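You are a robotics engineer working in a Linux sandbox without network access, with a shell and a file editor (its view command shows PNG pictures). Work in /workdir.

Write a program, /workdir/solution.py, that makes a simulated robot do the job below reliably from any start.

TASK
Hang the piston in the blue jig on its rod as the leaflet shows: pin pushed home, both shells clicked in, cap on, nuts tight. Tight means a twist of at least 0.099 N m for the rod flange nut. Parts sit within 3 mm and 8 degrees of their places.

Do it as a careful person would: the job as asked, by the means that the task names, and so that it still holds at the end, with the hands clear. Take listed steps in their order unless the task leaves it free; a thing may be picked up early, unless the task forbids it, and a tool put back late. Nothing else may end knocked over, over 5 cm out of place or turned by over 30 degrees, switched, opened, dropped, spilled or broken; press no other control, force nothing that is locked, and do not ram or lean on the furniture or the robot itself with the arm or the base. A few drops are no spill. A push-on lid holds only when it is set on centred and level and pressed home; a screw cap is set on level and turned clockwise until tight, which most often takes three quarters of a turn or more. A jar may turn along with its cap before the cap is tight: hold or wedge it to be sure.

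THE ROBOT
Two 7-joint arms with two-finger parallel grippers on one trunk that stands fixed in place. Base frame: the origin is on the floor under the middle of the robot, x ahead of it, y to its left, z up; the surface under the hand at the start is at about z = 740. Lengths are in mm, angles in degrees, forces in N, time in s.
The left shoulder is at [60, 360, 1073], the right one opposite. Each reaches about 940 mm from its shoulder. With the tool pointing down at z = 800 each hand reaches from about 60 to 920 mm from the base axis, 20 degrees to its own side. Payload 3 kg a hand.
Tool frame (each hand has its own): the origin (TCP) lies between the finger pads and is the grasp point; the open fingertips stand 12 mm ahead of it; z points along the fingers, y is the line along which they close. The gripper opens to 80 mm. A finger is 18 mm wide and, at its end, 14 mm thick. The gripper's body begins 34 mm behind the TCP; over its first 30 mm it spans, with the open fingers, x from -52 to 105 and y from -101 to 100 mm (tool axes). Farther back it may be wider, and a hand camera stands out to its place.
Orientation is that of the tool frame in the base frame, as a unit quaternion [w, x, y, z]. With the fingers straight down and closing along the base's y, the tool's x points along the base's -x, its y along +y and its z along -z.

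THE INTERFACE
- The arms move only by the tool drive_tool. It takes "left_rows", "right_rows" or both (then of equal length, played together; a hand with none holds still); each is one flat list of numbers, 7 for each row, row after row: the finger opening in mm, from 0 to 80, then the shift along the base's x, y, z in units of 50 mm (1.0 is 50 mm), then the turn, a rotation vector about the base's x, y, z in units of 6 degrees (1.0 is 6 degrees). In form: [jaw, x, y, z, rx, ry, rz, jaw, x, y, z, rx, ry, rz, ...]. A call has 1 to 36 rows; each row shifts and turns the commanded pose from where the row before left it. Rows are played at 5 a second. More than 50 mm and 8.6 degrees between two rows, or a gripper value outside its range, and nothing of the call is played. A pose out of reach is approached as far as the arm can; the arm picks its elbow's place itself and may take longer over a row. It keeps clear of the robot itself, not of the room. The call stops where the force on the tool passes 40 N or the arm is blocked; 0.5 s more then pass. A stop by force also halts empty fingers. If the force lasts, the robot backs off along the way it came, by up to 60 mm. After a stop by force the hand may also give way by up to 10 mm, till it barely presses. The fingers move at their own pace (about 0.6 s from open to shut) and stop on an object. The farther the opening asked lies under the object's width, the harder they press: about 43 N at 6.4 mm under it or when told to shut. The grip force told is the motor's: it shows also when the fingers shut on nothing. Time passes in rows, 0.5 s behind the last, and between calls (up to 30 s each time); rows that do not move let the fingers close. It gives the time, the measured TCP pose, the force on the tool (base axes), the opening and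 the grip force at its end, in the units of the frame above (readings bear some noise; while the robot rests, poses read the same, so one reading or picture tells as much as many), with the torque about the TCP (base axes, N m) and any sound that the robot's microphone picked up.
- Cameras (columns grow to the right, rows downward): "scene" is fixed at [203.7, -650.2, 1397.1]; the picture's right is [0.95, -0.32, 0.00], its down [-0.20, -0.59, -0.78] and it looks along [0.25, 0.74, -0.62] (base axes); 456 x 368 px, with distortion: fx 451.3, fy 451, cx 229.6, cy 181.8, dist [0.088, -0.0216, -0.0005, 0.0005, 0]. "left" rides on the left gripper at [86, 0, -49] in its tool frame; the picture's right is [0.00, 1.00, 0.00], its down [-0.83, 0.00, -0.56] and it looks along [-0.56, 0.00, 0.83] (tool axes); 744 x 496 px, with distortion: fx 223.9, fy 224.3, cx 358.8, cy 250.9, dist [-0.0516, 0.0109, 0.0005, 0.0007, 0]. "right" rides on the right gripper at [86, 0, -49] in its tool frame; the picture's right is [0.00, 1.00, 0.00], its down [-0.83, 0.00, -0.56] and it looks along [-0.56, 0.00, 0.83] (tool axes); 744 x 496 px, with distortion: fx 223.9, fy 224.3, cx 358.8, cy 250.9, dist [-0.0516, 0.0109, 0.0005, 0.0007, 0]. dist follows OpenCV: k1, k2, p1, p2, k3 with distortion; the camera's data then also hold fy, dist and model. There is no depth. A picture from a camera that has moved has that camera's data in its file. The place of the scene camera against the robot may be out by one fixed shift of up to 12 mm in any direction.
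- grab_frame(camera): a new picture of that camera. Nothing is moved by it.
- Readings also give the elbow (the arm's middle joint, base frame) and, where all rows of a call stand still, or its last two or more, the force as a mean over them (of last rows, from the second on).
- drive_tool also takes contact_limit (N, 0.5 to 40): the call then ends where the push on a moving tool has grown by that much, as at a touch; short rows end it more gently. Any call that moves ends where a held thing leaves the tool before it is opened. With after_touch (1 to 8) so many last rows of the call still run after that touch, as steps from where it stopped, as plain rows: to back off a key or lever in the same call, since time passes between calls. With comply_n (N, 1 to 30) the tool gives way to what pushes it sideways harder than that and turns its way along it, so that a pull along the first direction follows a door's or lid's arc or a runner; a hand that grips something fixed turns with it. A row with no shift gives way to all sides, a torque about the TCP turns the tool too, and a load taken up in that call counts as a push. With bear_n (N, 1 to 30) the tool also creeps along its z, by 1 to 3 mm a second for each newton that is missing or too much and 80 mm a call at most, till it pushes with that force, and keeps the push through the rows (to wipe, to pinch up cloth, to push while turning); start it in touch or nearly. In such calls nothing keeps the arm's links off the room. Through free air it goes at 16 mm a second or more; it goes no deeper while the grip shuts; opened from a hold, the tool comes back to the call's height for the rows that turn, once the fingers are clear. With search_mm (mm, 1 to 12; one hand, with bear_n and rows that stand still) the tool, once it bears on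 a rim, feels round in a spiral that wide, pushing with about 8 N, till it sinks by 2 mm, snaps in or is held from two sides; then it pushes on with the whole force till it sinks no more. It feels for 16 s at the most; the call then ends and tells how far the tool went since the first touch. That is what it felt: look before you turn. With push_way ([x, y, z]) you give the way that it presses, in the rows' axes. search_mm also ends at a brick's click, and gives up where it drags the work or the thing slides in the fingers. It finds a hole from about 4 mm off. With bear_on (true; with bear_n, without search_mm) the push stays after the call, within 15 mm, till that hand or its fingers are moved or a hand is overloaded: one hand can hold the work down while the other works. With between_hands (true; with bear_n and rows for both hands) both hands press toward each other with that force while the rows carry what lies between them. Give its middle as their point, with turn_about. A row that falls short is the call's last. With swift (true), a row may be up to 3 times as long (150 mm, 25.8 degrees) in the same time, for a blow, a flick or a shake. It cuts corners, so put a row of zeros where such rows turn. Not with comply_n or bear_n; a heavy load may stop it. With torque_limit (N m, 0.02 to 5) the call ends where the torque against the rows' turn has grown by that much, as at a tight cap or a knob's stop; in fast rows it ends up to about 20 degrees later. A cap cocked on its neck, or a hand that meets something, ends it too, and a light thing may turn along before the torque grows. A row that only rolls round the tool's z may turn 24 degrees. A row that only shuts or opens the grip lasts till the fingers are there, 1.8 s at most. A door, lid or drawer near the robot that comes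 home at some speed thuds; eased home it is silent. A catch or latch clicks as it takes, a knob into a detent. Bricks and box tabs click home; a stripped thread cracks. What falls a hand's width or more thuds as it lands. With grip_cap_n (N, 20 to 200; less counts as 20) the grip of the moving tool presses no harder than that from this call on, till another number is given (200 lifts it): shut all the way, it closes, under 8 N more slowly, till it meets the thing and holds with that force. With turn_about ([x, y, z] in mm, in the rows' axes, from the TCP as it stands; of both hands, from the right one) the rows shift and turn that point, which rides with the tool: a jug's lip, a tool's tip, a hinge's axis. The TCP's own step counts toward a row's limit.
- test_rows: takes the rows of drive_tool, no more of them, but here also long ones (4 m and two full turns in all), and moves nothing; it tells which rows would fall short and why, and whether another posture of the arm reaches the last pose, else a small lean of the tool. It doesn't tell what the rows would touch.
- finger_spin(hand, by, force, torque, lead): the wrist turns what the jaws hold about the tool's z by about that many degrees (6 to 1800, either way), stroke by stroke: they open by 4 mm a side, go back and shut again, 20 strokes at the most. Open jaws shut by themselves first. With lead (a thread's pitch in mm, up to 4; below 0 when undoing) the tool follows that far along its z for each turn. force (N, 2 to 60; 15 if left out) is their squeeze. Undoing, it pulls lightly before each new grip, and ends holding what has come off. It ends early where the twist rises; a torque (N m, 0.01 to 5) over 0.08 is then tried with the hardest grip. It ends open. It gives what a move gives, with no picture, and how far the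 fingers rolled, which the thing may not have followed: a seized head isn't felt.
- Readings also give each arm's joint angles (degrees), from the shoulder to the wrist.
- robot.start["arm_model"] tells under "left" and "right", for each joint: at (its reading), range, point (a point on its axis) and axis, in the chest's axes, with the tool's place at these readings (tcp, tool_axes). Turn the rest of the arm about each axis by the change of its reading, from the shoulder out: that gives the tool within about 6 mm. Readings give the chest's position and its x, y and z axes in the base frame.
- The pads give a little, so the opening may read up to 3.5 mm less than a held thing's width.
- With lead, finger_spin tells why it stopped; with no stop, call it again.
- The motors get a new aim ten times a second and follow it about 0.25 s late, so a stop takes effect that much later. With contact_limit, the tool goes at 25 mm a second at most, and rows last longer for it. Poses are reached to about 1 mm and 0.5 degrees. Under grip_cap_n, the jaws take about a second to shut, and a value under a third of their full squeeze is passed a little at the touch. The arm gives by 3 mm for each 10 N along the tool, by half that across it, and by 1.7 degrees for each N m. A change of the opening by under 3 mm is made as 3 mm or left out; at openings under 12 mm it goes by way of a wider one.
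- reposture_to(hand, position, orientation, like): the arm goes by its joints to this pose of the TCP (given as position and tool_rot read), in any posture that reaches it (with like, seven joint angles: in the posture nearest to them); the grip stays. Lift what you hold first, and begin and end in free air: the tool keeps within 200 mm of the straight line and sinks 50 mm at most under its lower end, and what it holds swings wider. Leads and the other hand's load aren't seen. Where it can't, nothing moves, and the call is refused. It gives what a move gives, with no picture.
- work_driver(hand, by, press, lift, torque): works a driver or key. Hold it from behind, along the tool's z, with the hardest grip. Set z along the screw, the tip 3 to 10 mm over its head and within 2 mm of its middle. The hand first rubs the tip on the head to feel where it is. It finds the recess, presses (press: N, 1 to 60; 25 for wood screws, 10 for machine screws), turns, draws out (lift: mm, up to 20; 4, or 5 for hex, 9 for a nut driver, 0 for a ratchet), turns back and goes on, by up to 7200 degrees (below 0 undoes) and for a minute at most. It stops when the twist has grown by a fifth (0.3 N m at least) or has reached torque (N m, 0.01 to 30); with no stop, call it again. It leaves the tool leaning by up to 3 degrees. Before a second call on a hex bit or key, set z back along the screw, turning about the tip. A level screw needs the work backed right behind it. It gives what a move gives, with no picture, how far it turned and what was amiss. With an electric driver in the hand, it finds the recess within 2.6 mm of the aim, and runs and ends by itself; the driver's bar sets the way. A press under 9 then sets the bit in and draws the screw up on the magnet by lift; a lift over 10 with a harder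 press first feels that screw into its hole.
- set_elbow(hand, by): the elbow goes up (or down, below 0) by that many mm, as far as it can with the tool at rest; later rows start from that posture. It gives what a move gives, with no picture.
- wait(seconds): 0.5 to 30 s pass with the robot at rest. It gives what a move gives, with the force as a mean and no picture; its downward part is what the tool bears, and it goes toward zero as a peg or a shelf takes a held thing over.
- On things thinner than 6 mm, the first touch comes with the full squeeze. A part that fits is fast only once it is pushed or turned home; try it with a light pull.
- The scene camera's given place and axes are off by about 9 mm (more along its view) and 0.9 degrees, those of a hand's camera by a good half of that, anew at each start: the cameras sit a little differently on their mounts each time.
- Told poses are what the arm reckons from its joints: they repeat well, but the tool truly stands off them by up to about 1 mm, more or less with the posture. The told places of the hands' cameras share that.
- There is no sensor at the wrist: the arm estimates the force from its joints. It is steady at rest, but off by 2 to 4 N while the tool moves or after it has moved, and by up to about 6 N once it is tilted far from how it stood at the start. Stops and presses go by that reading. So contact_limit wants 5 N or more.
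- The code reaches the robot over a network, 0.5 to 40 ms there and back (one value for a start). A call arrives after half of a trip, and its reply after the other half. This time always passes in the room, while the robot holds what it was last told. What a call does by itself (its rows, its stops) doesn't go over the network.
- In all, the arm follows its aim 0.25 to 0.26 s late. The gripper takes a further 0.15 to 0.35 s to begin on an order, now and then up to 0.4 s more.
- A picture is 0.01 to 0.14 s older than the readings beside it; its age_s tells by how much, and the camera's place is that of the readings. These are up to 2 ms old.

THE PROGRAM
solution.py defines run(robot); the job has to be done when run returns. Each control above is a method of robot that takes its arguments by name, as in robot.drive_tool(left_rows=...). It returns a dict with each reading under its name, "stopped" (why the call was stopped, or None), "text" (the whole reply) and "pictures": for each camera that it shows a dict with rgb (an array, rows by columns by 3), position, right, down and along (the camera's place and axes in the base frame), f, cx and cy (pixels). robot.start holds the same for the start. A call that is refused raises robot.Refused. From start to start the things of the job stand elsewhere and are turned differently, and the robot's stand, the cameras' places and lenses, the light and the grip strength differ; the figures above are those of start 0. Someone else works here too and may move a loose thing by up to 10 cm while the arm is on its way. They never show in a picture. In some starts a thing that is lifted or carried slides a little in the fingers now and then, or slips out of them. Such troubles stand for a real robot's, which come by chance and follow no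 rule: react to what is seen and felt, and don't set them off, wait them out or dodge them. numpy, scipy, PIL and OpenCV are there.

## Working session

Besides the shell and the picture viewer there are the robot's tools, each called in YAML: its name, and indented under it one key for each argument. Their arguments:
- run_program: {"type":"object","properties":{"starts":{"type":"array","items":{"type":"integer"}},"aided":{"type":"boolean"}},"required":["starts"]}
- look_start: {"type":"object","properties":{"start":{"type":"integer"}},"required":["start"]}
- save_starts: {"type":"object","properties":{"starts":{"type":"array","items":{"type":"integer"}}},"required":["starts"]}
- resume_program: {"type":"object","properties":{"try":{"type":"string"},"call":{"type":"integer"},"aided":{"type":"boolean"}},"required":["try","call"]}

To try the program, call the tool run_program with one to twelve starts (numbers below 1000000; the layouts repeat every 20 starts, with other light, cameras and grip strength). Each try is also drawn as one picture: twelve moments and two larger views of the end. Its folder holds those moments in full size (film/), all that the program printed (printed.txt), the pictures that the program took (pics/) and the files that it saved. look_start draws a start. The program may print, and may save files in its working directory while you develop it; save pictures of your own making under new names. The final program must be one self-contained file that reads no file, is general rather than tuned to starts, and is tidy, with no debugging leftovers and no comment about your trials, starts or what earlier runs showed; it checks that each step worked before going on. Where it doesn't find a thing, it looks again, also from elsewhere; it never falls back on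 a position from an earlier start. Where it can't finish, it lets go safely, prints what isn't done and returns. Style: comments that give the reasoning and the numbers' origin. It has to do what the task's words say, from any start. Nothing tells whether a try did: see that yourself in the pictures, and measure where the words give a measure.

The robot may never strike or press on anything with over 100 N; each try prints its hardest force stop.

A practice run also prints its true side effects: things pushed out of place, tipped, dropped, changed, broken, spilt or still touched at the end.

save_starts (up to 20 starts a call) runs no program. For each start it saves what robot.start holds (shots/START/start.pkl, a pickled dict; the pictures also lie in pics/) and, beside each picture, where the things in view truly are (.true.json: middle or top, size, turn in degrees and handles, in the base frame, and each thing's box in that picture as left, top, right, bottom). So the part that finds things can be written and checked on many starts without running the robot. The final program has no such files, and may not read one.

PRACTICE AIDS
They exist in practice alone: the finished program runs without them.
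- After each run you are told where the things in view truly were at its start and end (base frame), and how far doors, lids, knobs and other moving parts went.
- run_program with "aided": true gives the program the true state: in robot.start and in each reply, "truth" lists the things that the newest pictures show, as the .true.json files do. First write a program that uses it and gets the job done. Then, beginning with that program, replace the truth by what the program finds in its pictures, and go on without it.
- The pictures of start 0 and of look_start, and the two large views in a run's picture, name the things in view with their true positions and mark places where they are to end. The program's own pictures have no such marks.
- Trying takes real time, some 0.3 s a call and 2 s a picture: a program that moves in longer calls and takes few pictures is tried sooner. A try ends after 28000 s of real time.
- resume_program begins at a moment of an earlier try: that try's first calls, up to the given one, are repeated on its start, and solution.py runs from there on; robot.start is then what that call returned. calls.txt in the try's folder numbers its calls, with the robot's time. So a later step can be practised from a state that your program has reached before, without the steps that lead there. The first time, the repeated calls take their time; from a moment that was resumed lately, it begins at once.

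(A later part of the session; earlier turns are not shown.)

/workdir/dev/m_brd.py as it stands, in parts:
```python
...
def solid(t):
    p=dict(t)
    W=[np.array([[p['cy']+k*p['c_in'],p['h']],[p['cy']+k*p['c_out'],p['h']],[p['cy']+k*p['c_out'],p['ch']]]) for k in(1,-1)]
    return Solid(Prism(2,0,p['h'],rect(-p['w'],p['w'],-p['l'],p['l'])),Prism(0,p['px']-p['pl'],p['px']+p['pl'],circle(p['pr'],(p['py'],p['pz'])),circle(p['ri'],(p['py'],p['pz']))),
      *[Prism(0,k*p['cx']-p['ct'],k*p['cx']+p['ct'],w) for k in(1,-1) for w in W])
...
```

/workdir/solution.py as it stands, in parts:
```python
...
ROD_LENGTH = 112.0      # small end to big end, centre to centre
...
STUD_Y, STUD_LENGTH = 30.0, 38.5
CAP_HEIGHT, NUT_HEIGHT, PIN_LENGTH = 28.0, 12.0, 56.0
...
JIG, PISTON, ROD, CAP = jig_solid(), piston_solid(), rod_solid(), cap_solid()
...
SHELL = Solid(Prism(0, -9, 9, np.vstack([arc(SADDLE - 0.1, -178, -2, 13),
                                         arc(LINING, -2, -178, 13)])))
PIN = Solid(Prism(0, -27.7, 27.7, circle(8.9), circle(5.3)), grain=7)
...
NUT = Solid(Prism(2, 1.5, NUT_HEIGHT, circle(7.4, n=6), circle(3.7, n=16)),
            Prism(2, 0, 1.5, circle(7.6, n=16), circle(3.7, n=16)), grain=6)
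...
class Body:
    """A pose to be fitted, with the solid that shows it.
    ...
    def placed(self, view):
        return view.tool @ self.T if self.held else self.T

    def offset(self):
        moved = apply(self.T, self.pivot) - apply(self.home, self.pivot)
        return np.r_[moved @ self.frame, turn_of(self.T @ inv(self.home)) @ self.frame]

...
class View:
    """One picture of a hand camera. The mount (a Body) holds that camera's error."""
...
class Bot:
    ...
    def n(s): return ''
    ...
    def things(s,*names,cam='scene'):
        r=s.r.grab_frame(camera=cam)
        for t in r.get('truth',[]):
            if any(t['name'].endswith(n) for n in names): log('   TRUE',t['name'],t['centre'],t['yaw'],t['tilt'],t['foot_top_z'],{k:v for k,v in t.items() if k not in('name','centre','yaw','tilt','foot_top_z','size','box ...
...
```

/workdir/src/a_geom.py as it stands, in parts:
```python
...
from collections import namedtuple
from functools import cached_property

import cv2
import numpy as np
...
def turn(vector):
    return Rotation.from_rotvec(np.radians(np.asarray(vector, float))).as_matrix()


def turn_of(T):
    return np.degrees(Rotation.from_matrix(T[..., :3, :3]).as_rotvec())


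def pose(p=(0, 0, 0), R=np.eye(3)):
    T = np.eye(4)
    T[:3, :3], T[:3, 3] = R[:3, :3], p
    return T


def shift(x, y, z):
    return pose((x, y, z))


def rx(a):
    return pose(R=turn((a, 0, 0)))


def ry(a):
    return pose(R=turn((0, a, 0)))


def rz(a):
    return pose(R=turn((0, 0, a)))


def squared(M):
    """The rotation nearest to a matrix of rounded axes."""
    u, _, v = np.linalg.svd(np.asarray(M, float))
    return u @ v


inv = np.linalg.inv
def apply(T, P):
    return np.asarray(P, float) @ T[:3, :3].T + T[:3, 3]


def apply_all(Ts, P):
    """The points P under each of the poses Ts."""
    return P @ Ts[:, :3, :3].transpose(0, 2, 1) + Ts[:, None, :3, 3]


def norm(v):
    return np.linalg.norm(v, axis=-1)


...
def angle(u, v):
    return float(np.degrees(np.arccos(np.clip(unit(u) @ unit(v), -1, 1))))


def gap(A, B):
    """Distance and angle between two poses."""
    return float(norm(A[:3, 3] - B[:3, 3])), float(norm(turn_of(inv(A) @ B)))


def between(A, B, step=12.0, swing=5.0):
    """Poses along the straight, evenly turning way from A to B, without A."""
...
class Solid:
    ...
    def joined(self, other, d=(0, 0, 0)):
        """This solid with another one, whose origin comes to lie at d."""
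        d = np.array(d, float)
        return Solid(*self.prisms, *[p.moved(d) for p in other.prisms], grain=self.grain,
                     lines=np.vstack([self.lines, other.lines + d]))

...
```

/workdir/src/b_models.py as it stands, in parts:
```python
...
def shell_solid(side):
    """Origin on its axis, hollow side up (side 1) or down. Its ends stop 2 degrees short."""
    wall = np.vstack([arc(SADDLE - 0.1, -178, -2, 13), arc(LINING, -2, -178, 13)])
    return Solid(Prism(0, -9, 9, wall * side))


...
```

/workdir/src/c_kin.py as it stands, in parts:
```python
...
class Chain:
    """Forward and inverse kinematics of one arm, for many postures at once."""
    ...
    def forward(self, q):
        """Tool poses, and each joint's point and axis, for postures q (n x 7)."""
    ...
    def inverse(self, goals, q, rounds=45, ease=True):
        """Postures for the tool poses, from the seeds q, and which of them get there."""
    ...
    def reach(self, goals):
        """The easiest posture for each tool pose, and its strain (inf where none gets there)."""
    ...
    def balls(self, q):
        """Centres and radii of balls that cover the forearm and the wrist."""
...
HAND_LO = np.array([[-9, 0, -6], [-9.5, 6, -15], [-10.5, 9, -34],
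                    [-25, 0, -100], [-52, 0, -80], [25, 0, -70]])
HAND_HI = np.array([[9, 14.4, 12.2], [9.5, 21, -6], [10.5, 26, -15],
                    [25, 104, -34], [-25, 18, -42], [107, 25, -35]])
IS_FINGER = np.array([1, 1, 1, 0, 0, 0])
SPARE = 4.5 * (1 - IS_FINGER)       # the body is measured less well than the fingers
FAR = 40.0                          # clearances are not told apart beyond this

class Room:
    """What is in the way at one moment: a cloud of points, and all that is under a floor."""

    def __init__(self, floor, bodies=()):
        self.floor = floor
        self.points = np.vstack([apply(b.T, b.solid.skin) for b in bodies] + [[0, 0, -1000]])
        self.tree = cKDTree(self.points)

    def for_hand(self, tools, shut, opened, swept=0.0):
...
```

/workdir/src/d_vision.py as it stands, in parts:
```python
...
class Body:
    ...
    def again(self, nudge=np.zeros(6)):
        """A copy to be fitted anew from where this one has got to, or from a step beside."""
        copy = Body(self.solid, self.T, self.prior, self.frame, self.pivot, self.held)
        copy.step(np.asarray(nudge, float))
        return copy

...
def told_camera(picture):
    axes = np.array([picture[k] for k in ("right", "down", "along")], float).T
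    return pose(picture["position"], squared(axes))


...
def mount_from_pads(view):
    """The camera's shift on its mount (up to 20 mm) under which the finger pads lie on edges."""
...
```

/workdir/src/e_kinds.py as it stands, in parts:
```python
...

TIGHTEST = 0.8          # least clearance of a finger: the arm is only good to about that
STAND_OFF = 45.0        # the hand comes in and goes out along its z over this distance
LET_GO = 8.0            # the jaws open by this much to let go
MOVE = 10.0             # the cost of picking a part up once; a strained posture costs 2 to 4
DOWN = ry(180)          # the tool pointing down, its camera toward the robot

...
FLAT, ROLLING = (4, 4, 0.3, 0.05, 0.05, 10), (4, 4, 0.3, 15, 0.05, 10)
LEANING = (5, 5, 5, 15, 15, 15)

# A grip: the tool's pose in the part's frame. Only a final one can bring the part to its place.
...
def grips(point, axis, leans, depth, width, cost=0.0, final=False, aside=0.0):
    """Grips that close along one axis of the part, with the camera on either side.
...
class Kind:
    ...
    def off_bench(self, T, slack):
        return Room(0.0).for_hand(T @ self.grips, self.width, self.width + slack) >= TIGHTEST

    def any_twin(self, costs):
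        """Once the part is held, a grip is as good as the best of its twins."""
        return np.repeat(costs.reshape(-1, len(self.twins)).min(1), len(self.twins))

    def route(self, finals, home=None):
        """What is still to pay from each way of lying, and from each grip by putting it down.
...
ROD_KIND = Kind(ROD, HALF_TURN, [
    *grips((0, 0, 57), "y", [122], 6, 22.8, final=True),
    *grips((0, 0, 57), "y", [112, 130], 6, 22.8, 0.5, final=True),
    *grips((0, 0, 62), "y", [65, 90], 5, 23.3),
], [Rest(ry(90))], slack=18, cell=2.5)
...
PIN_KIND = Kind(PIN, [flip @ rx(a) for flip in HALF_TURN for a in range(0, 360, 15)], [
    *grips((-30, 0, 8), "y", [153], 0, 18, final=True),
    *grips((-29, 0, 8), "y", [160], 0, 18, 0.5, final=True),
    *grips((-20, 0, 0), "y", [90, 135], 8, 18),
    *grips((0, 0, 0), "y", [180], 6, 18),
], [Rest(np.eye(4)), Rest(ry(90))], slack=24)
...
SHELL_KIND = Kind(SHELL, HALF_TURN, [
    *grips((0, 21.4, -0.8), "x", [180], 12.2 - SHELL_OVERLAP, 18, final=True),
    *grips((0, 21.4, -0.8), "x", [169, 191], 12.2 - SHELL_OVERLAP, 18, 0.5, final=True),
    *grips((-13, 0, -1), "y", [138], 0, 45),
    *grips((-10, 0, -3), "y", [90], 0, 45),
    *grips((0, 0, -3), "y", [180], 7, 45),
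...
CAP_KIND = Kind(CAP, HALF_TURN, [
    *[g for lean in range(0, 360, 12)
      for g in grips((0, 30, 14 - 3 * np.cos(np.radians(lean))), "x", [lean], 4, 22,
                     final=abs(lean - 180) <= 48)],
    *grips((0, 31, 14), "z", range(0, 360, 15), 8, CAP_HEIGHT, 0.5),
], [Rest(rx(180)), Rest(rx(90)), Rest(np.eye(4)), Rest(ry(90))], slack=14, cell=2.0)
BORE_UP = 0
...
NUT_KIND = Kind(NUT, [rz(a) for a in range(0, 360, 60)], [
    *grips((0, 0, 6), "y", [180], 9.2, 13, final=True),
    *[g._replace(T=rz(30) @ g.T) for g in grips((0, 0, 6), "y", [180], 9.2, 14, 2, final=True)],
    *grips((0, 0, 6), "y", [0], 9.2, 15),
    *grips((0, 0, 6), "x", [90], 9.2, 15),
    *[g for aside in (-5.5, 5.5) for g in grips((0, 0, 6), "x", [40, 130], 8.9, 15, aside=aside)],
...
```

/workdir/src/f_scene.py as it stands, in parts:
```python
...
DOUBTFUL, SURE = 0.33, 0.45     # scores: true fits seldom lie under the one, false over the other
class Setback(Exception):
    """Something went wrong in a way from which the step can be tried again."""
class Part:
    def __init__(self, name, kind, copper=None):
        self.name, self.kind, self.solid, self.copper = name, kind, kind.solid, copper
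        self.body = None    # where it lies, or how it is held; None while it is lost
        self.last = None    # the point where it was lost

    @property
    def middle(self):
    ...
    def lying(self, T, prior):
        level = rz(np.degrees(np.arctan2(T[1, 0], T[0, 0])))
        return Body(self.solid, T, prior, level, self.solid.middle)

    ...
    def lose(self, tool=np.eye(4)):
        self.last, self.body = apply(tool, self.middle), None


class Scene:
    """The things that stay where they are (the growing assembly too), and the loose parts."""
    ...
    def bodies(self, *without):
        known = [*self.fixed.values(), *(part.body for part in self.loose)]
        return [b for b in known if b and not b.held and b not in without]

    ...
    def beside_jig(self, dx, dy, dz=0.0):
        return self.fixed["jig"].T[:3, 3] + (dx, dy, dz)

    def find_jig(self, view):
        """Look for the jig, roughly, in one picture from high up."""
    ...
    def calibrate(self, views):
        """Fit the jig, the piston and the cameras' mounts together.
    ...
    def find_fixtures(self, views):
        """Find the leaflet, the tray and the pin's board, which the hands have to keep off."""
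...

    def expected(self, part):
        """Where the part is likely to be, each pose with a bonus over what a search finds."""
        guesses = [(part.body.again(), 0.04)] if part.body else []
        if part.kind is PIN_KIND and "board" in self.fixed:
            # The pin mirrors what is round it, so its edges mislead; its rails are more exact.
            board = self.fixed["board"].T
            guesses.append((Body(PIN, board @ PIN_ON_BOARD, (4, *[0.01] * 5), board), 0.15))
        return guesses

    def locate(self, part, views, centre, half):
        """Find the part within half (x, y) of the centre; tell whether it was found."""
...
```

```bash
cd /workdir && python3 - <<'E'
s=open('src/c_kin.py').read()
i=s.index("class Room:")
s=s[:i]+'''def hand_boxes(count, shut, opened):
    """The hand's boxes with the fingers anywhere between two openings, for `count` poses."""
    lo, hi = (np.tile(corner, (count, 1, 1)) for corner in (HAND_LO, HAND_HI))
    lo[..., 1] += np.outer(np.broadcast_to(shut, count) / 2, IS_FINGER)
    hi[..., 1] += np.outer(np.broadcast_to(opened, count) / 2, IS_FINGER)
    return lo, hi


def hand_height(tools, opened):
    """The z of the hand's lowest point at each tool pose."""
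    lo, hi = hand_boxes(len(tools), 0, opened)
    up = tools[:, None, 2, :3].copy()
    up[..., 1] = -np.abs(up[..., 1])
    return (tools[:, None, 2, 3] + np.minimum(up * lo, up * hi).sum(2) - SPARE).min(1)


class Room:
    """What is in the way at one moment: a cloud of points, and all that is under a floor."""

    def __init__(self, floor, bodies):
        self.floor = floor
        self.points = np.vstack([apply(b.T, b.solid.skin) for b in bodies] + [[0, 0, -1000]])
        self.tree = cKDTree(self.points)

    def for_hand(self, tools, shut, opened, swept=0.0):
        """The hand's distance from the points at each pose, and over `swept` mm back along z."""
        lo, hi = hand_boxes(len(tools), shut, opened)
        lo[..., 2] -= swept
        clear = np.full(len(tools), FAR)
        for i, tool in enumerate(tools):
            centre = apply(tool, (10, 0, -50 - swept / 2))
            near = self.tree.query_ball_point(centre, 125 + FAR + swept / 2)
            if near:
                P = (self.points[near] - tool[:3, 3]) @ tool[:3, :3]
                P[:, 1] = np.abs(P[:, 1])
                out = np.maximum(np.maximum(lo[i, :, None] - P, P - hi[i, :, None]), 0)
                clear[i] = min(FAR, (np.sqrt((out * out).sum(2).min(1)) - SPARE).min())
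        return clear

    def for_balls(self, centres, radii=0.0):
        """Clearance of each set of balls (or points) from the points and the floor."""
        distance = self.tree.query(centres, distance_upper_bound=FAR + np.max(radii))[0]
        return np.minimum((np.minimum(distance, centres[..., 2] - self.floor) - radii).min(-1), FAR)
'''
open('src/c_kin.py','w').write(s)
s=open('src/e_kinds.py').read()
s=s.replace("Room(0.0).for_hand(T @ self.grips, self.width, self.width + slack) >= TIGHTEST","hand_height(T @ self.grips, self.width + slack) >= TIGHTEST")
s=s.replace("TIGHTEST = 0.8          # least clearance of a finger: the arm is only good to about that","TIGHTEST = 0.8          # least clearance of the hand: the arm is only good to about that")
open('src/e_kinds.py','w').write(s)
E
cat > src/g_arm.py <<'E'


# ---------------------------------------------------------------------------------------------
# One arm
# ---------------------------------------------------------------------------------------------

TOUCH = 8.0     # a touch: the force reading wanders by up to 6 N when the tool is tilted


class Arm:
    """Moves in absolute poses. `aim` follows the commanded pose, from which rows are counted."""

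    def __init__(self, robot, side, readings):
        self.robot, self.side, self.readings = robot, side, readings
        self.sign = 1 if side == "left" else -1
        chest = pose(readings["chest position"], squared(np.array(readings["chest axes"]).T))
        self.chain = Chain(readings["arm_model"][side], chest)
        self.mount = Body(None, np.eye(4), (6, 6, 6, 0.7, 0.7, 0.7))
        self.tool_in_camera = inv(told_camera(readings["pictures"][side])) @ self.tool
        self.aim, self.jaw, self.parked = self.tool, 80.0, False
        self.part, self.held_width = None, 0.0
        self.way_out = None     # a free pose, while the hand is in among things
        self.heard = ""

    @property
    def tool(self):
        w, *xyz = self.readings[self.side + "_tool_rot"]
        R = Rotation.from_quat([*xyz, w]).as_matrix()
        return pose(self.readings[self.side + "_position"], R)

    @property
    def joints(self):
        return np.array(self.readings[self.side + "_joint angles"], float)

    @property
    def width(self):
        return float(self.readings[self.side + "_width"])

    def call(self, control, **arguments):
        """Run one of the robot's controls, and return why it stopped ("" if it did not)."""
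        try:
            reply = getattr(self.robot, control)(**arguments)
        except self.robot.Refused as refusal:
            raise Setback(f"a move was refused ({refusal})") from refusal
        self.readings.update(reply)
        self.heard += str(reply.get("heard", ""))
        stopped = reply["stopped"] or ""
        if self.part and ("left the tool" in stopped or self.width < self.held_width / 2):
            part, self.part, self.aim = self.part, None, self.tool
            part.lose(self.tool)
            raise Setback(f"the {part.name} slipped out of the fingers")
        return stopped

    def drive(self, row, count=1, **options):
        rows = [float(x) for x in (self.jaw, *row)] * count
        return self.call("drive_tool", **{self.side + "_rows": rows}, **options)

    def look(self):
        picture = self.robot.grab_frame(camera=self.side)["pictures"][self.side]
        # The arm may still creep a little after a move; the picture's own data are the newest.
        return View(picture, told_camera(picture) @ self.tool_in_camera, self.width, self.mount)

    def set_jaw(self, opening):
        self.jaw = float(np.clip(opening, 0, 80))
        if abs(self.width - self.jaw) > 1.5:
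            self.drive(np.zeros(6))

    def line(self, goal, step, **options):
        """Rows along the straight way to the goal; 8 degrees a row is just under the limit."""
        start = self.aim
        d, w = goal[:3, 3] - start[:3, 3], turn_of(goal @ inv(start))
        count = int(np.ceil(max(norm(d) / step, norm(w) / 8, 1)))
        self.aim = goal
        for done in range(0, count, 36):
            stopped = self.drive(np.r_[d / 50, w / 6] / count, min(36, count - done), **options)
            if "as much as was asked" in stopped:
                # After a touch the commanded pose lies on the line, as far along as the tool.
                share = np.clip((self.tool[:3, 3] - start[:3, 3]) @ d / (d @ d + 1e-6), 0, 1)
                self.aim = pose(start[:3, 3] + share * d, turn(share * w) @ start[:3, :3])
                return True
            if stopped:
                self.aim = self.tool
                raise Setback(f"the {self.side} arm was stopped ({stopped[:80]})")
        return False

    def glide(self, goal):
        """Straight through free air. The arm lands within 1 mm; a wider miss is made good once."""
        for limit in (1.6, 4.0):
            self.line(goal, 25 if self.part else 40)
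            if np.max(gap(self.tool, goal)) < limit:
                return
            self.aim = self.tool
        raise Setback(f"the {self.side} arm fell short")

    def creep(self, goal, force=TOUCH, step=4.0):
        """Slowly toward the goal; tell whether a touch of that force ended the move."""
        return self.line(goal, step, contact_limit=force)

    def swing(self, goal, posture):
        x, y, z, w = Rotation.from_matrix(goal[:3, :3]).as_quat().tolist()
        stopped = self.call("reposture_to", hand=self.side, position=goal[:3, 3].tolist(),
                            orientation=[w, x, y, z], like=posture.tolist())
        self.aim = goal
        if stopped or np.max(gap(self.tool, goal)) > 5:
            self.aim = self.tool
            raise Setback(f"the {self.side} arm did not get there ({stopped[:80]})")

    def search(self, direction):
        """Let the robot feel round for the hole on whose rim the held part stands."""
        self.drive(np.zeros(6), 2, bear_n=10, search_mm=3.5, push_way=np.array(direction).tolist())
        self.aim = self.tool

    def withdraw(self):
        if self.way_out is not None:
            goal, self.way_out = self.way_out, None
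            self.glide(goal)

    def clearance(self, room, tools):
        """The least room that the hand and what it holds have at any of these poses."""
        least = min(room.for_hand(tools, self.width, self.width).min(),
                    hand_height(tools, self.width).min() - room.floor)
        if self.part:
            skin = apply(self.part.body.T, self.part.solid.skin[::3])
            least = min(least, room.for_balls(apply_all(tools, skin)).min())
        return least
E
cat > src/h_hands.py <<'E'


# ---------------------------------------------------------------------------------------------
# Both arms among the things: getting about, looking, picking up and putting down
# ---------------------------------------------------------------------------------------------

UP = np.array([0, 0, STAND_OFF])
MARGIN = 18.0       # room kept on long moves, whose exact way is the robot's own choice

Option = namedtuple("Option", "cost arm index tool posture")
# What is still to pay from each way of lying; and, for each arm, from each grip by fitting the
# part or by putting it down. `ready` tells of a pose on the bench whether that is the goal.
Route = namedtuple("Route", "to_go finals after ready")


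def with_camera_at(point, yaw, tilt):
    """The tool pose that puts the camera there, the tool tilted forward by `tilt`."""
    return pose(point) @ rz(yaw) @ ry(tilt) @ DOWN @ shift(-86, 0, 49)


def raised(T, z):
    return shift(0, 0, max(z - T[2, 3], 0)) @ T


class Hands:
    def __init__(self, robot, scene):
        readings = dict(robot.start)
        self.arms = [Arm(robot, side, readings) for side in ("left", "right")]
        self.scene = scene
        self.chosen, self.failed = None, []     # options that led to a setback are shunned

    # ----- choosing among tool poses -----

    def efforts(self, arms, room, tools, shut, opened, way=UP):
        """For each arm, how hard it is to work at each pose (inf: impossible), and the postures.

        The hand needs room there, back along its z, along `way`, and up from the ends of both.
        """
        shut, opened = (np.broadcast_to(x, len(tools)) for x in (shut, opened))
        clear = np.where(hand_height(tools, opened) - room.floor >= TIGHTEST, FAR, 0)
        back = tools @ shift(0, 0, -STAND_OFF)
        tests = [(tools, STAND_OFF), (pose(way / 2) @ tools, 0)] + [
            (shift(0, 0, h) @ end, 0) for end in (pose(way) @ tools, back)
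            for h in (0, 30, 60, 100, 150)]
        for poses, swept in tests:
            i = np.flatnonzero(clear >= TIGHTEST)
            clear[i] = np.minimum(clear[i], room.for_hand(poses[i], shut[i], opened[i], swept))
        result = {}
        for arm in arms:
            cost, postures = np.full(len(tools), np.inf), np.zeros((len(tools), 7))
            # Far over on the other side an arm would meet the parked one.
            i = np.flatnonzero((clear >= TIGHTEST) & (arm.sign * tools[:, 1, 3] > -230))
            if len(i):
                q, strain = arm.chain.reach(tools[i])
                above, there = arm.chain.inverse(pose(UP) @ back[i], q, 12, ease=False)
                free = there & (room.for_balls(*arm.chain.balls(q)) > 10)
                strain = (2 * strain + arm.chain.strain(above)[0]) / 3
                cost[i], postures[i] = np.where(free, strain + 5 * np.exp(-clear[i] / 5), np.inf), q
            for failure in self.failed:
                if failure.arm is arm:
                    cost += [3 * (np.max(gap(T, failure.tool)) < 10) for T in tools]
            result[arm] = cost, postures
        return result

    def easiest(self, room, tools, costs, shut, opened, way=UP):
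        """The cheapest option, or None. `costs` has each pose's own cost for each arm."""
        shut, opened = (np.broadcast_to(x, len(tools)) for x in (shut, opened))
        costs = {arm: np.broadcast_to(cost, len(tools)) + 0.4 * arm.parked
                 for arm, cost in costs.items()}
        untried, best = np.min(list(costs.values()), 0), None
        untried[hand_height(tools, opened) - room.floor < TIGHTEST] = np.inf
        while untried.min() + 1 < (best.cost if best else np.inf):
            i = np.flatnonzero(untried < untried.min() + 2)
            untried[i] = np.inf
            for arm, (effort, postures) in self.efforts(costs, room, tools[i], shut[i], opened[i],
                                                        way).items():
                total = effort + costs[arm][i]
                k = total.argmin()
                if total[k] < (best.cost if best else np.inf):
                    best = Option(total[k], arm, i[k], tools[i[k]], postures[k])
        return best

    def choose(self, purpose, *arguments):
        self.chosen = self.easiest(*arguments)
        if self.chosen is None:
            raise Setback(f"there is no room to {purpose}")
        return self.chosen

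    # ----- getting about -----

    def hop(self, arm, goal, posture):
        """Go straight if the goal is near, else up, across by the joints, and down again."""
        room, start, chain = self.scene.room(), arm.aim, arm.chain
        levels = np.arange(min(start[2, 3], goal[2, 3]), 1220, 25)
        ups, overs = (np.array([raised(T, z) for z in levels]) for T in (start, goal))
        if posture is None:
            posture = chain.reach(goal[None])[0][0]
        q_ups, up = chain.inverse(ups, np.tile(arm.joints, (len(levels), 1)), 25, ease=False)
        q_overs, over = chain.inverse(overs, np.tile(posture, (len(levels), 1)), 25, ease=False)
        ends = arm.clearance(room, np.array([start, goal]))
        if (np.abs(q_overs[0] - arm.joints).max() < 35
                and arm.clearance(room, between(start, goal)) > min(8, ends - 1)):
            arm.glide(goal)
            return True
        for k in np.flatnonzero(up & over):
            a, b = ups[k], overs[k]
            q = np.linspace(q_ups[k], q_overs[k], int(np.abs(q_overs[k] - q_ups[k]).max() / 4) + 8)
            tools = chain.forward(q)[0]
            # The robot refuses a way that strays by 200 mm or sinks by 50.
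            stray = norm(tools[:, :3, 3] - np.linspace(a[:3, 3], b[:3, 3], len(q))).max()
            if (stray < 180 and tools[:, 2, 3].min() > min(a[2, 3], b[2, 3]) - 42
                    and room.for_balls(*chain.balls(q)).min() > 10
                    and arm.clearance(room, np.vstack([tools, between(a, b, 20, 8)])) > MARGIN):
                if a[2, 3] > start[2, 3]:
                    arm.glide(a)
                arm.swing(b, q_overs[k])
                if b[2, 3] > goal[2, 3]:
                    arm.glide(goal)
                return True
        return False

    def travel(self, arm, goal, posture=None):
        """Bring the arm to a free pose; the other one makes way."""
        for other in self.arms:
            if other is not arm:
                self.park(other)
        self.move(arm, goal, posture)
        arm.parked = False

    def move(self, arm, goal, posture=None):
        arm.parked = False
        neutral = shift(420, arm.sign * 200, 1080) @ DOWN
        if not (self.hop(arm, goal, posture)
                or self.hop(arm, neutral, None) and self.hop(arm, goal, posture)):
            raise Setback(f"there is no clear way for the {arm.side} arm")

    def park(self, arm):
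        if not arm.parked:
            self.move(arm, shift(280, arm.sign * 520, 1100) @ DOWN)
            arm.parked = True

    # ----- looking -----

    def inspect(self, arm, near, posture):
        """Come to the pose by way of one beside it, and take a picture at both."""
        room = self.scene.room()
        asides = np.array([shift(0, 0, h) @ near @ shift(x, y, -15) for h, x, y in (
            (0, -70, 0), (35, -60, 0), (35, 0, 70), (35, 0, -70), (70, 0, 0))])
        q, there = arm.chain.inverse(asides, np.tile(posture, (len(asides), 1)), 25, ease=False)
        for aside, fine in zip(asides, there & (room.for_balls(*arm.chain.balls(q)) > 10)):
            if fine and arm.clearance(room, between(pose(4 * UP) @ aside, aside, 25)) > 10:
                break
        views = []
        for goal in (aside, near):
            self.travel(arm, goal, posture)
            views.append(arm.look())
        return views

    def survey(self):
        """Pictures of the whole work place, five with each hand, from over the tallest things."""
        views = []
        for arm, dy in zip(self.arms, (0, -60)):    # more of the parts lie to the right
            arm.set_jaw(80)
            for x, y, z, yaw, tilt in ((-110, 50, 280, 0, 20), (-110, 200, 280, 0, 20),
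                                       (20, 210, 280, -60, 20), (20, 70, 290, -110, 25),
                                       (-20, 110, 280, -30, 0)):
                point = self.scene.beside_jig(x, arm.sign * y + dy, z)
                self.travel(arm, with_camera_at(point, arm.sign * yaw, tilt))
                views.append(arm.look())
        return views

    def look_around(self, point):
        """Pictures of a place on the bench from three sides, as near as there is room for."""
        views, point = [], np.r_[point[:2], self.scene.floor + 10]
        for heading in (0, 75, -75):
            tools, costs = [], []
            for off, tilt, distance in product((0, -25, 25), (5, 25), (190, 250, 320)):
                aimed = with_camera_at(point, heading + off, tilt)
                along = aimed[:3, :3] @ (-0.56, 0, 0.83)
                tools.append(pose(-distance * along) @ aimed)
                costs.append(distance / 60 + abs(off) / 30)
            option = self.easiest(self.scene.room(), np.array(tools),
                                  dict.fromkeys(self.arms, costs), 80, 80)
            if option:
                option.arm.set_jaw(80)
                self.travel(option.arm, option.tool, option.posture)
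                views.append(option.arm.look())
        return views

    def find(self, part):
        """Look for a lost part: round where it was lost, and then all over the work place."""
        if part.body is None and part.last is not None:
            views = self.look_around(part.last)
            if views:
                self.scene.locate(part, views, part.last, (150, 150))
        if part.body is None:
            self.scene.take_stock(self.survey())
        if part.body is None:
            self.scene.decoys.clear()
            raise Setback(f"the {part.name} was not found")

    def confirm(self, part, views):
        """Find the part again in near pictures; someone may have moved it by up to 100 mm."""
        body, middle = part.body, part.middle
        if not any(self.scene.locate(part, views, middle, (half, half)) for half in (25, 130)):
            self.scene.decoys.append(body)
            part.lose()
            raise Setback(f"the {part.name} is no longer where it was seen")

    def check_grip(self, arm, view):
        """Fit the held part anew: it can slide and turn between the pads, but not across them."""
        body = refit(arm.part.body, [view], self.scene.bodies(),
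                     [(5, 0, 0, 0, 0, 0), (0, 0, 5, 0, 0, 0), (0, 0, 0, 0, 10, 0)])
        if body.score > DOUBTFUL:
            arm.part.body = body

    # ----- picking up and putting down -----

    def best_grip(self, part, T, route, stay=None):
        """The cheapest way to take the part from the pose T; better still near the pose `stay`."""
        kind = part.kind
        tools = T @ kind.grips
        costs = {arm: MOVE + kind.cost + np.minimum(route.finals[arm], route.after)
                 for arm in self.arms}
        if stay:
            costs[stay.arm] -= [1.5 * (np.max(gap(tool, stay.tool)) < 15) for tool in tools]
        return self.easiest(self.scene.room(part.body), tools, costs,
                            kind.width, kind.width + kind.slack)

    def approach(self, part, route):
        """Stand off the part, ready to grip it. Near pictures may call for another grip."""
        option = None
        for _ in range(5):
            before, option = option, self.best_grip(part, part.body.T, route, option)
            self.chosen = option
            if option is None:
                views = self.look_around(part.middle)
                self.confirm(part, views)
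                continue
            option.arm.set_jaw(part.kind.width[option.index] + part.kind.slack)
            if before and before.arm is option.arm and np.max(gap(option.tool, before.tool)) < 15:
                return option
            stand_off = option.tool @ shift(0, 0, -STAND_OFF)
            self.confirm(part, self.inspect(option.arm, stand_off, option.posture))
        raise Setback(f"there is no room to grip the {part.name}")

    def pick(self, part, option):
        arm, width = option.arm, part.kind.width[option.index]
        arm.way_out = option.tool @ shift(0, 0, -STAND_OFF)
        arm.glide(arm.way_out)
        arm.creep(option.tool)
        if gap(arm.tool, option.tool)[0] > 3:
            raise Setback(f"the fingers met something on their way to the {part.name}")
        arm.set_jaw(0)
        # The pads give, so the opening may read up to 3.5 mm less than the part's width.
        if not max(width - 4, 0.4) < arm.width < width + 2.5:
            arm.set_jaw(width + part.kind.slack)
            raise Setback(f"the fingers missed the {part.name}")
        # The closing pads have centred and squared the part; the rest of the miss stays.
        grip = part.kind.grips[option.index]
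        miss = inv(arm.tool) @ part.body.T @ grip
        held = shift(miss[0, 3], 0, miss[2, 3]) @ ry(turn_of(miss)[1]) @ inv(grip)
        part.body = Body(part.solid, held, (2, 0.3, 2, 0.3, 5, 0.3), pivot=grip[:3, 3], held=True)
        arm.part, arm.held_width, arm.heard = part, arm.width, ""
        arm.way_out = pose(UP) @ arm.aim
        arm.withdraw()

    def spots(self, part, near):
        """Free places on the bench, the roomy and near ones first."""
        # The bench's edges run 245 mm before the jig and 305 mm to its left.
        grid = np.array([self.scene.beside_jig(x, y) for x in range(-170, 111, 20)
                         for y in range(-290, 216, 20)])
        points = self.scene.room().points
        free = cKDTree(points[:, :2]).query(grid[:, :2])[0]
        free -= norm(part.solid.a - part.solid.middle).max()
        cost = norm((grid - near)[:, :2]) / 150 + 4 * np.exp(-free / 35)
        cost[free < 15] = np.inf
        while np.isfinite(cost.min()):
            spot = grid[cost.argmin()]
            cost[norm(grid - spot) < 55] = np.inf
            yield spot

    def plan_drop(self, arm, route):
        """Where and how to let the held part go, so that it can be taken well from there."""
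        part, room, best = arm.part, self.scene.room(), None
        opened = arm.width + LET_GO
        ways = [(route.to_go[k] + cost, T @ twin, rest, height)
                for k, rest in enumerate(part.kind.rests) for T, height, cost in rest.drops
                for twin in part.kind.twins]
        over_bench = hand_height(np.array([way[1] for way in ways]) @ inv(part.body.T), opened)
        # A part that has slid in the fingers may have to be let go a little over the bench.
        lifts = np.maximum(TIGHTEST + 0.1 - over_bench, 0)
        costs = np.array([way[0] for way in ways]) + 4 * np.maximum(lifts - 2, 0)
        for way in np.argsort(costs)[:4]:
            _, T, rest, height = ways[way]
            for count, spot in enumerate(islice(self.spots(part, arm.tool[:3, 3]), 10)):
                if best and best[0] < costs[way] + 4 + 0.7 * count:
                    break
                places = np.array([pose(spot) @ rz(yaw) for yaw in range(0, 360, 20)])
                poses = places @ shift(0, 0, lifts[way]) @ T
                tools = poses @ inv(part.body.T)
                effort, postures = self.efforts([arm], room, tools, arm.width, opened)[arm]
                for k in np.argsort(effort)[:min(5, np.isfinite(effort).sum())]:
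                    lies = places[k] @ rest.T
                    then = None if route.ready(lies) else self.best_grip(part, lies, route)
                    total = effort[k] + 0.3 * count + costs[way] - ways[way][0] + (
                        0 if route.ready(lies) else then.cost if then else 100)
                    if not best or total < best[0]:
                        option = Option(total, arm, k, tools[k], postures[k])
                        best = total, option, poses[k], part.lying(lies, rest.prior), height
        if not best:
            raise Setback(f"there is no room to put the {part.name} down")
        return best[1:]

    def put_down(self, arm):
        part = arm.part
        self.chosen, drop, lying, height = self.plan_drop(arm, part.route)
        self.travel(arm, pose(UP) @ self.chosen.tool, self.chosen.posture)
        self.check_grip(arm, arm.look())
        goal = drop @ inv(part.body.T)
        arm.way_out = pose(UP) @ goal
        arm.glide(pose(UP * 0.6) @ goal)
        # A part that is to stand on the bench is taken 4 mm on, till it is felt to.
        arm.creep(shift(0, 0, 0 if height else -4) @ goal, step=3)
        self.let_go(arm, lying)

    def let_go(self, arm, body):
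        arm.part.body, arm.part = body, None
        arm.set_jaw(arm.width + LET_GO)
        arm.way_out = arm.aim @ shift(0, 0, -STAND_OFF)
        arm.withdraw()

    def fetch(self, part, route, done):
        """Shift and turn the part till `done` says so, or an arm holds it by a grip to fit it."""
        part.route = route
        for _ in range(8):
            self.find(part)
            if done():
                return None
            option = self.approach(part, route)
            if done():
                return None
            self.pick(part, option)
            if route.finals[option.arm][option.index] < route.after[option.index]:
                return option.arm
            self.put_down(option.arm)
        raise Setback(f"the {part.name} would not lie as it should")

    def recover(self):
        """Get the hands free and empty after a setback."""
        if self.chosen:
            self.failed.append(self.chosen)
        for arm in self.arms:
            arm.withdraw()
            if arm.part:
                self.put_down(arm)
E
cat > src/i_job.py <<'E'


# ---------------------------------------------------------------------------------------------
# The job
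# ---------------------------------------------------------------------------------------------

TRIES = 12          # for each step
PITCH = 1.25        # of the studs' M8 thread
BIG_END = shift(0, 0, ROD_LENGTH)


class Seat:
    """A part's place: its pose T in the frame of a host, and the way out of it from there.

    Along that way the part is free at `free`, is fed in down to `stop`, and is in from `enough`.
    """

    def __init__(self, host, T, free, stop, enough, way=(0, 0, 1)):
        self.host, self.T, self.free, self.stop, self.enough = host, T, free, stop, enough
        self.own_way = np.array(way, float)

    @property
    def way(self):
        return (self.host.T @ self.T)[:3, :3] @ self.own_way

    def at(self, distance):
        return pose(self.way * distance) @ self.host.T @ self.T

    def holds(self, part):
        if part.body is None or part.body.held:
            return False
        off = inv(self.at(0)) @ part.body.T
        out = off[:3, 3] @ self.own_way
        upright = np.max(part.kind.twins[:, :3, :3] @ self.own_way @ off[:3, :3].T @ self.own_way)
        return norm(off[:3, 3] - out * self.own_way) < 4 and out < self.enough + 2 and upright > 0.9


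class Job:
    def __init__(self, robot):
        self.rod, self.cap = Part("rod", ROD_KIND), Part("cap", CAP_KIND)
        self.pin = Part("pin", PIN_KIND)
        self.copper = Part("copper shell", SHELL_KIND, copper=True)
        self.silver = Part("silver shell", SHELL_KIND, copper=False)
        self.nuts = [Part("first nut", NUT_KIND), Part("second nut", NUT_KIND)]
        # Large parts are looked for first, since their edges would mislead the search for small.
        self.scene = Scene([self.rod, self.cap, self.pin, self.copper, self.silver, *self.nuts])
        self.hands = Hands(robot, self.scene)
        self.steps = [
            ("find the jig and the parts", self.look_over),
            ("stand the rod in the piston", self.fit_rod),
            ("push the pin home", self.fit_pin),
            ("click the copper shell into the rod", self.fit_copper),
            ("click the silver shell into the cap", self.fit_silver),
            ("put the cap on", self.fit_cap),
            ("tighten the first nut", lambda: self.fit_nut(self.nuts[0], -STUD_Y)),
            ("turn the piston square again", self.square_up),
            ("tighten the second nut", lambda: self.fit_nut(self.nuts[1], STUD_Y)),
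            ("turn the piston square again", self.square_up),
            ("take the hands clear", self.stand_back),
        ]

    def run(self):
        for k, (_, step) in enumerate(self.steps):
            if not self.attempt(step):
                self.attempt(self.stand_back)
                print("Not done:", "; ".join(name for name, _ in self.steps[k:-1]) or "hands clear")
                return
        print("Done: pin home, both shells clicked in, cap on, both nuts tight.")

    def attempt(self, step):
        self.hands.failed.clear()
        for tried in range(TRIES):
            try:
                if tried:
                    self.hands.recover()
                step()
                return True
            except Setback as setback:
                print(f"Setback: {setback}")
        return False

    # ----- what all parts have in common -----

    def route_to(self, part, seat):
        """What it costs to reach the seat with each grip and arm, and so from each way of lying."""
        kind, finals = part.kind, {}
        i = np.flatnonzero(kind.final)
        efforts = self.hands.efforts(
            self.hands.arms, self.scene.room(part.body), seat.at(max(seat.stop, 0)) @ kind.grips[i],
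            kind.width[i], kind.width[i] + LET_GO, seat.way * (seat.free - max(seat.stop, 0)))
        for arm, (effort, _) in efforts.items():
            costs = np.full(len(kind.grips), np.inf)
            costs[i] = effort
            finals[arm] = kind.any_twin(costs)
        to_go, after = kind.route(np.min(list(finals.values()), 0))
        if not np.isfinite(to_go).any():
            self.hands.failed.clear()
            raise Setback(f"there is no room to fit the {part.name}")
        return Route(to_go, finals, after, lambda T: False)

    def sight(self, host, views):
        """Fit the host anew, from the posture in which the hand will work on it."""
        found = refit(host, views, self.scene.bodies(host), [(0, 0, 0, 0, 0, 5)])
        if found.score < DOUBTFUL:
            if host is self.cap.body:
                self.cap.lose()
            raise Setback("the work is not as it was left")
        host.T = found.T

    def bring(self, part, seat):
        """Bring the part into its seat. Returns the arm that holds it (None if it lay there)."""
        hands = self.hands
        part.seat = seat
        if seat.holds(part):
            return None
        arm = hands.fetch(part, self.route_to(part, seat), lambda: seat.holds(part))
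        if arm is None:
            return None
        twins, lowest = part.kind.twins, max(seat.stop, 0)
        option = hands.choose(f"fit the {part.name}", self.scene.room(),
                              seat.at(lowest) @ twins @ inv(part.body.T), {arm: 0}, arm.width,
                              arm.width + LET_GO, seat.way * (seat.free - lowest))

        def tool_at(distance):
            return seat.at(distance) @ twins[option.index] @ inv(part.body.T)

        def is_in():
            return (arm.tool[:3, 3] - tool_at(0)[:3, 3]) @ seat.way < seat.enough

        for _ in range(3):
            views = hands.inspect(arm, tool_at(seat.free), option.posture)
            hands.check_grip(arm, views[-1])
            self.sight(seat.host, views)
            arm.way_out = tool_at(seat.free)
            arm.glide(arm.way_out)
            arm.creep(tool_at(seat.stop), step=3)
            if not is_in():
                arm.search(-seat.way)
            if is_in():
                return arm
            arm.withdraw()
        raise Setback(f"the {part.name} would not go in")

    def place(self, part, seat):
        """Bring the part into its seat and leave it there."""
        arm = self.bring(part, seat)
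        if arm:
            self.hands.let_go(arm, Body(part.solid, seat.at(0), SEATED, seat.at(0)))
        return arm

    def bear_on(self, purpose, host, tools, opening, way, without=None):
        """Bring an empty hand, seeing the host on the way, to `way` off one of these tool poses.

        The poses are in the host's frame. Returns the arm and its pose, in the base frame.
        """
        option = self.hands.choose(purpose, self.scene.room(without), host.T @ np.array(tools),
                                   dict.fromkeys(self.hands.arms, 0), opening, opening, way)
        arm = option.arm
        arm.set_jaw(opening)
        self.sight(host, self.hands.inspect(arm, pose(way) @ option.tool, option.posture))
        goal = host.T @ tools[option.index]
        arm.way_out = pose(way) @ goal
        arm.glide(arm.way_out)
        return arm, goal

    # ----- the steps -----

    def look_over(self):
        scene, hands = self.scene, self.hands
        for arm in hands.arms:
            arm.glide(raised(arm.aim, scene.floor + 70))
            arm.set_jaw(80)
            arm.mount.T = mount_from_pads(arm.look())
        for arm, y in zip(hands.arms * 2, (80, -80, 280, -280)):
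            hands.travel(arm, with_camera_at((520, y, 1170), 0, 20))
            if scene.find_jig(arm.look()):
                views = hands.survey()
                if scene.calibrate(views):
                    scene.take_stock(views)
                    return
        raise Setback("the jig was not found")

    def fit_rod(self):
        # The small end comes to stand on the piston's floor, its bore 0.5 mm under the piston's.
        piston = self.scene.fixed["piston"]
        arm = self.place(self.rod, Seat(piston, shift(0, 0, -0.5), free=42, stop=-4, enough=2.5))
        rod = Body(ROD, piston.T, (1, 0.3, 0.01, 0.3, 0.3, 2), piston.T)
        if arm:
            rod = refit(rod, [arm.look()], self.scene.bodies(self.rod.body))
            if rod.score < DOUBTFUL:
                self.rod.lose()
                raise Setback("the rod does not stand in the piston")
        self.scene.loose.remove(self.rod)
        self.scene.fixed["rod"] = rod

    def fit_pin(self):
        # The fingers can carry the pin to 21 mm from home, where it is well into the small end.
        piston = self.scene.fixed["piston"]
        seat = Seat(piston, np.eye(4), free=66, stop=21, enough=25, way=(-1, 0, 0))
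        if self.place(self.pin, seat):
            self.pin.body.T = seat.at(seat.stop)
        # Home is 2 mm inside the boss. The edge of one finger's tip fits into the bore.
        opening, short = 28, 5
        tools = [shift(-PIN_LENGTH / 2 - short, 0, 0) @ ry(lean) @ TIP_EDGE
                 @ shift(0, side * (opening / 2 + 6.5), 0)
                 for lean in (153, 148) for side in (1, -1)]
        arm, goal = self.bear_on("push the pin", piston, tools, opening, seat.way * 35,
                                 self.pin.body)
        for force in (12, 25):
            arm.creep(pose(-seat.way * (short + 6)) @ goal, force, step=2)
            left = (arm.tool[:3, 3] - goal[:3, 3]) @ seat.way + short
            if left < 1.5:
                break
        arm.withdraw()
        if left > 2.5:
            raise Setback("the pin sticks")
        self.scene.loose.remove(self.pin)

    def press_tools(self, T):
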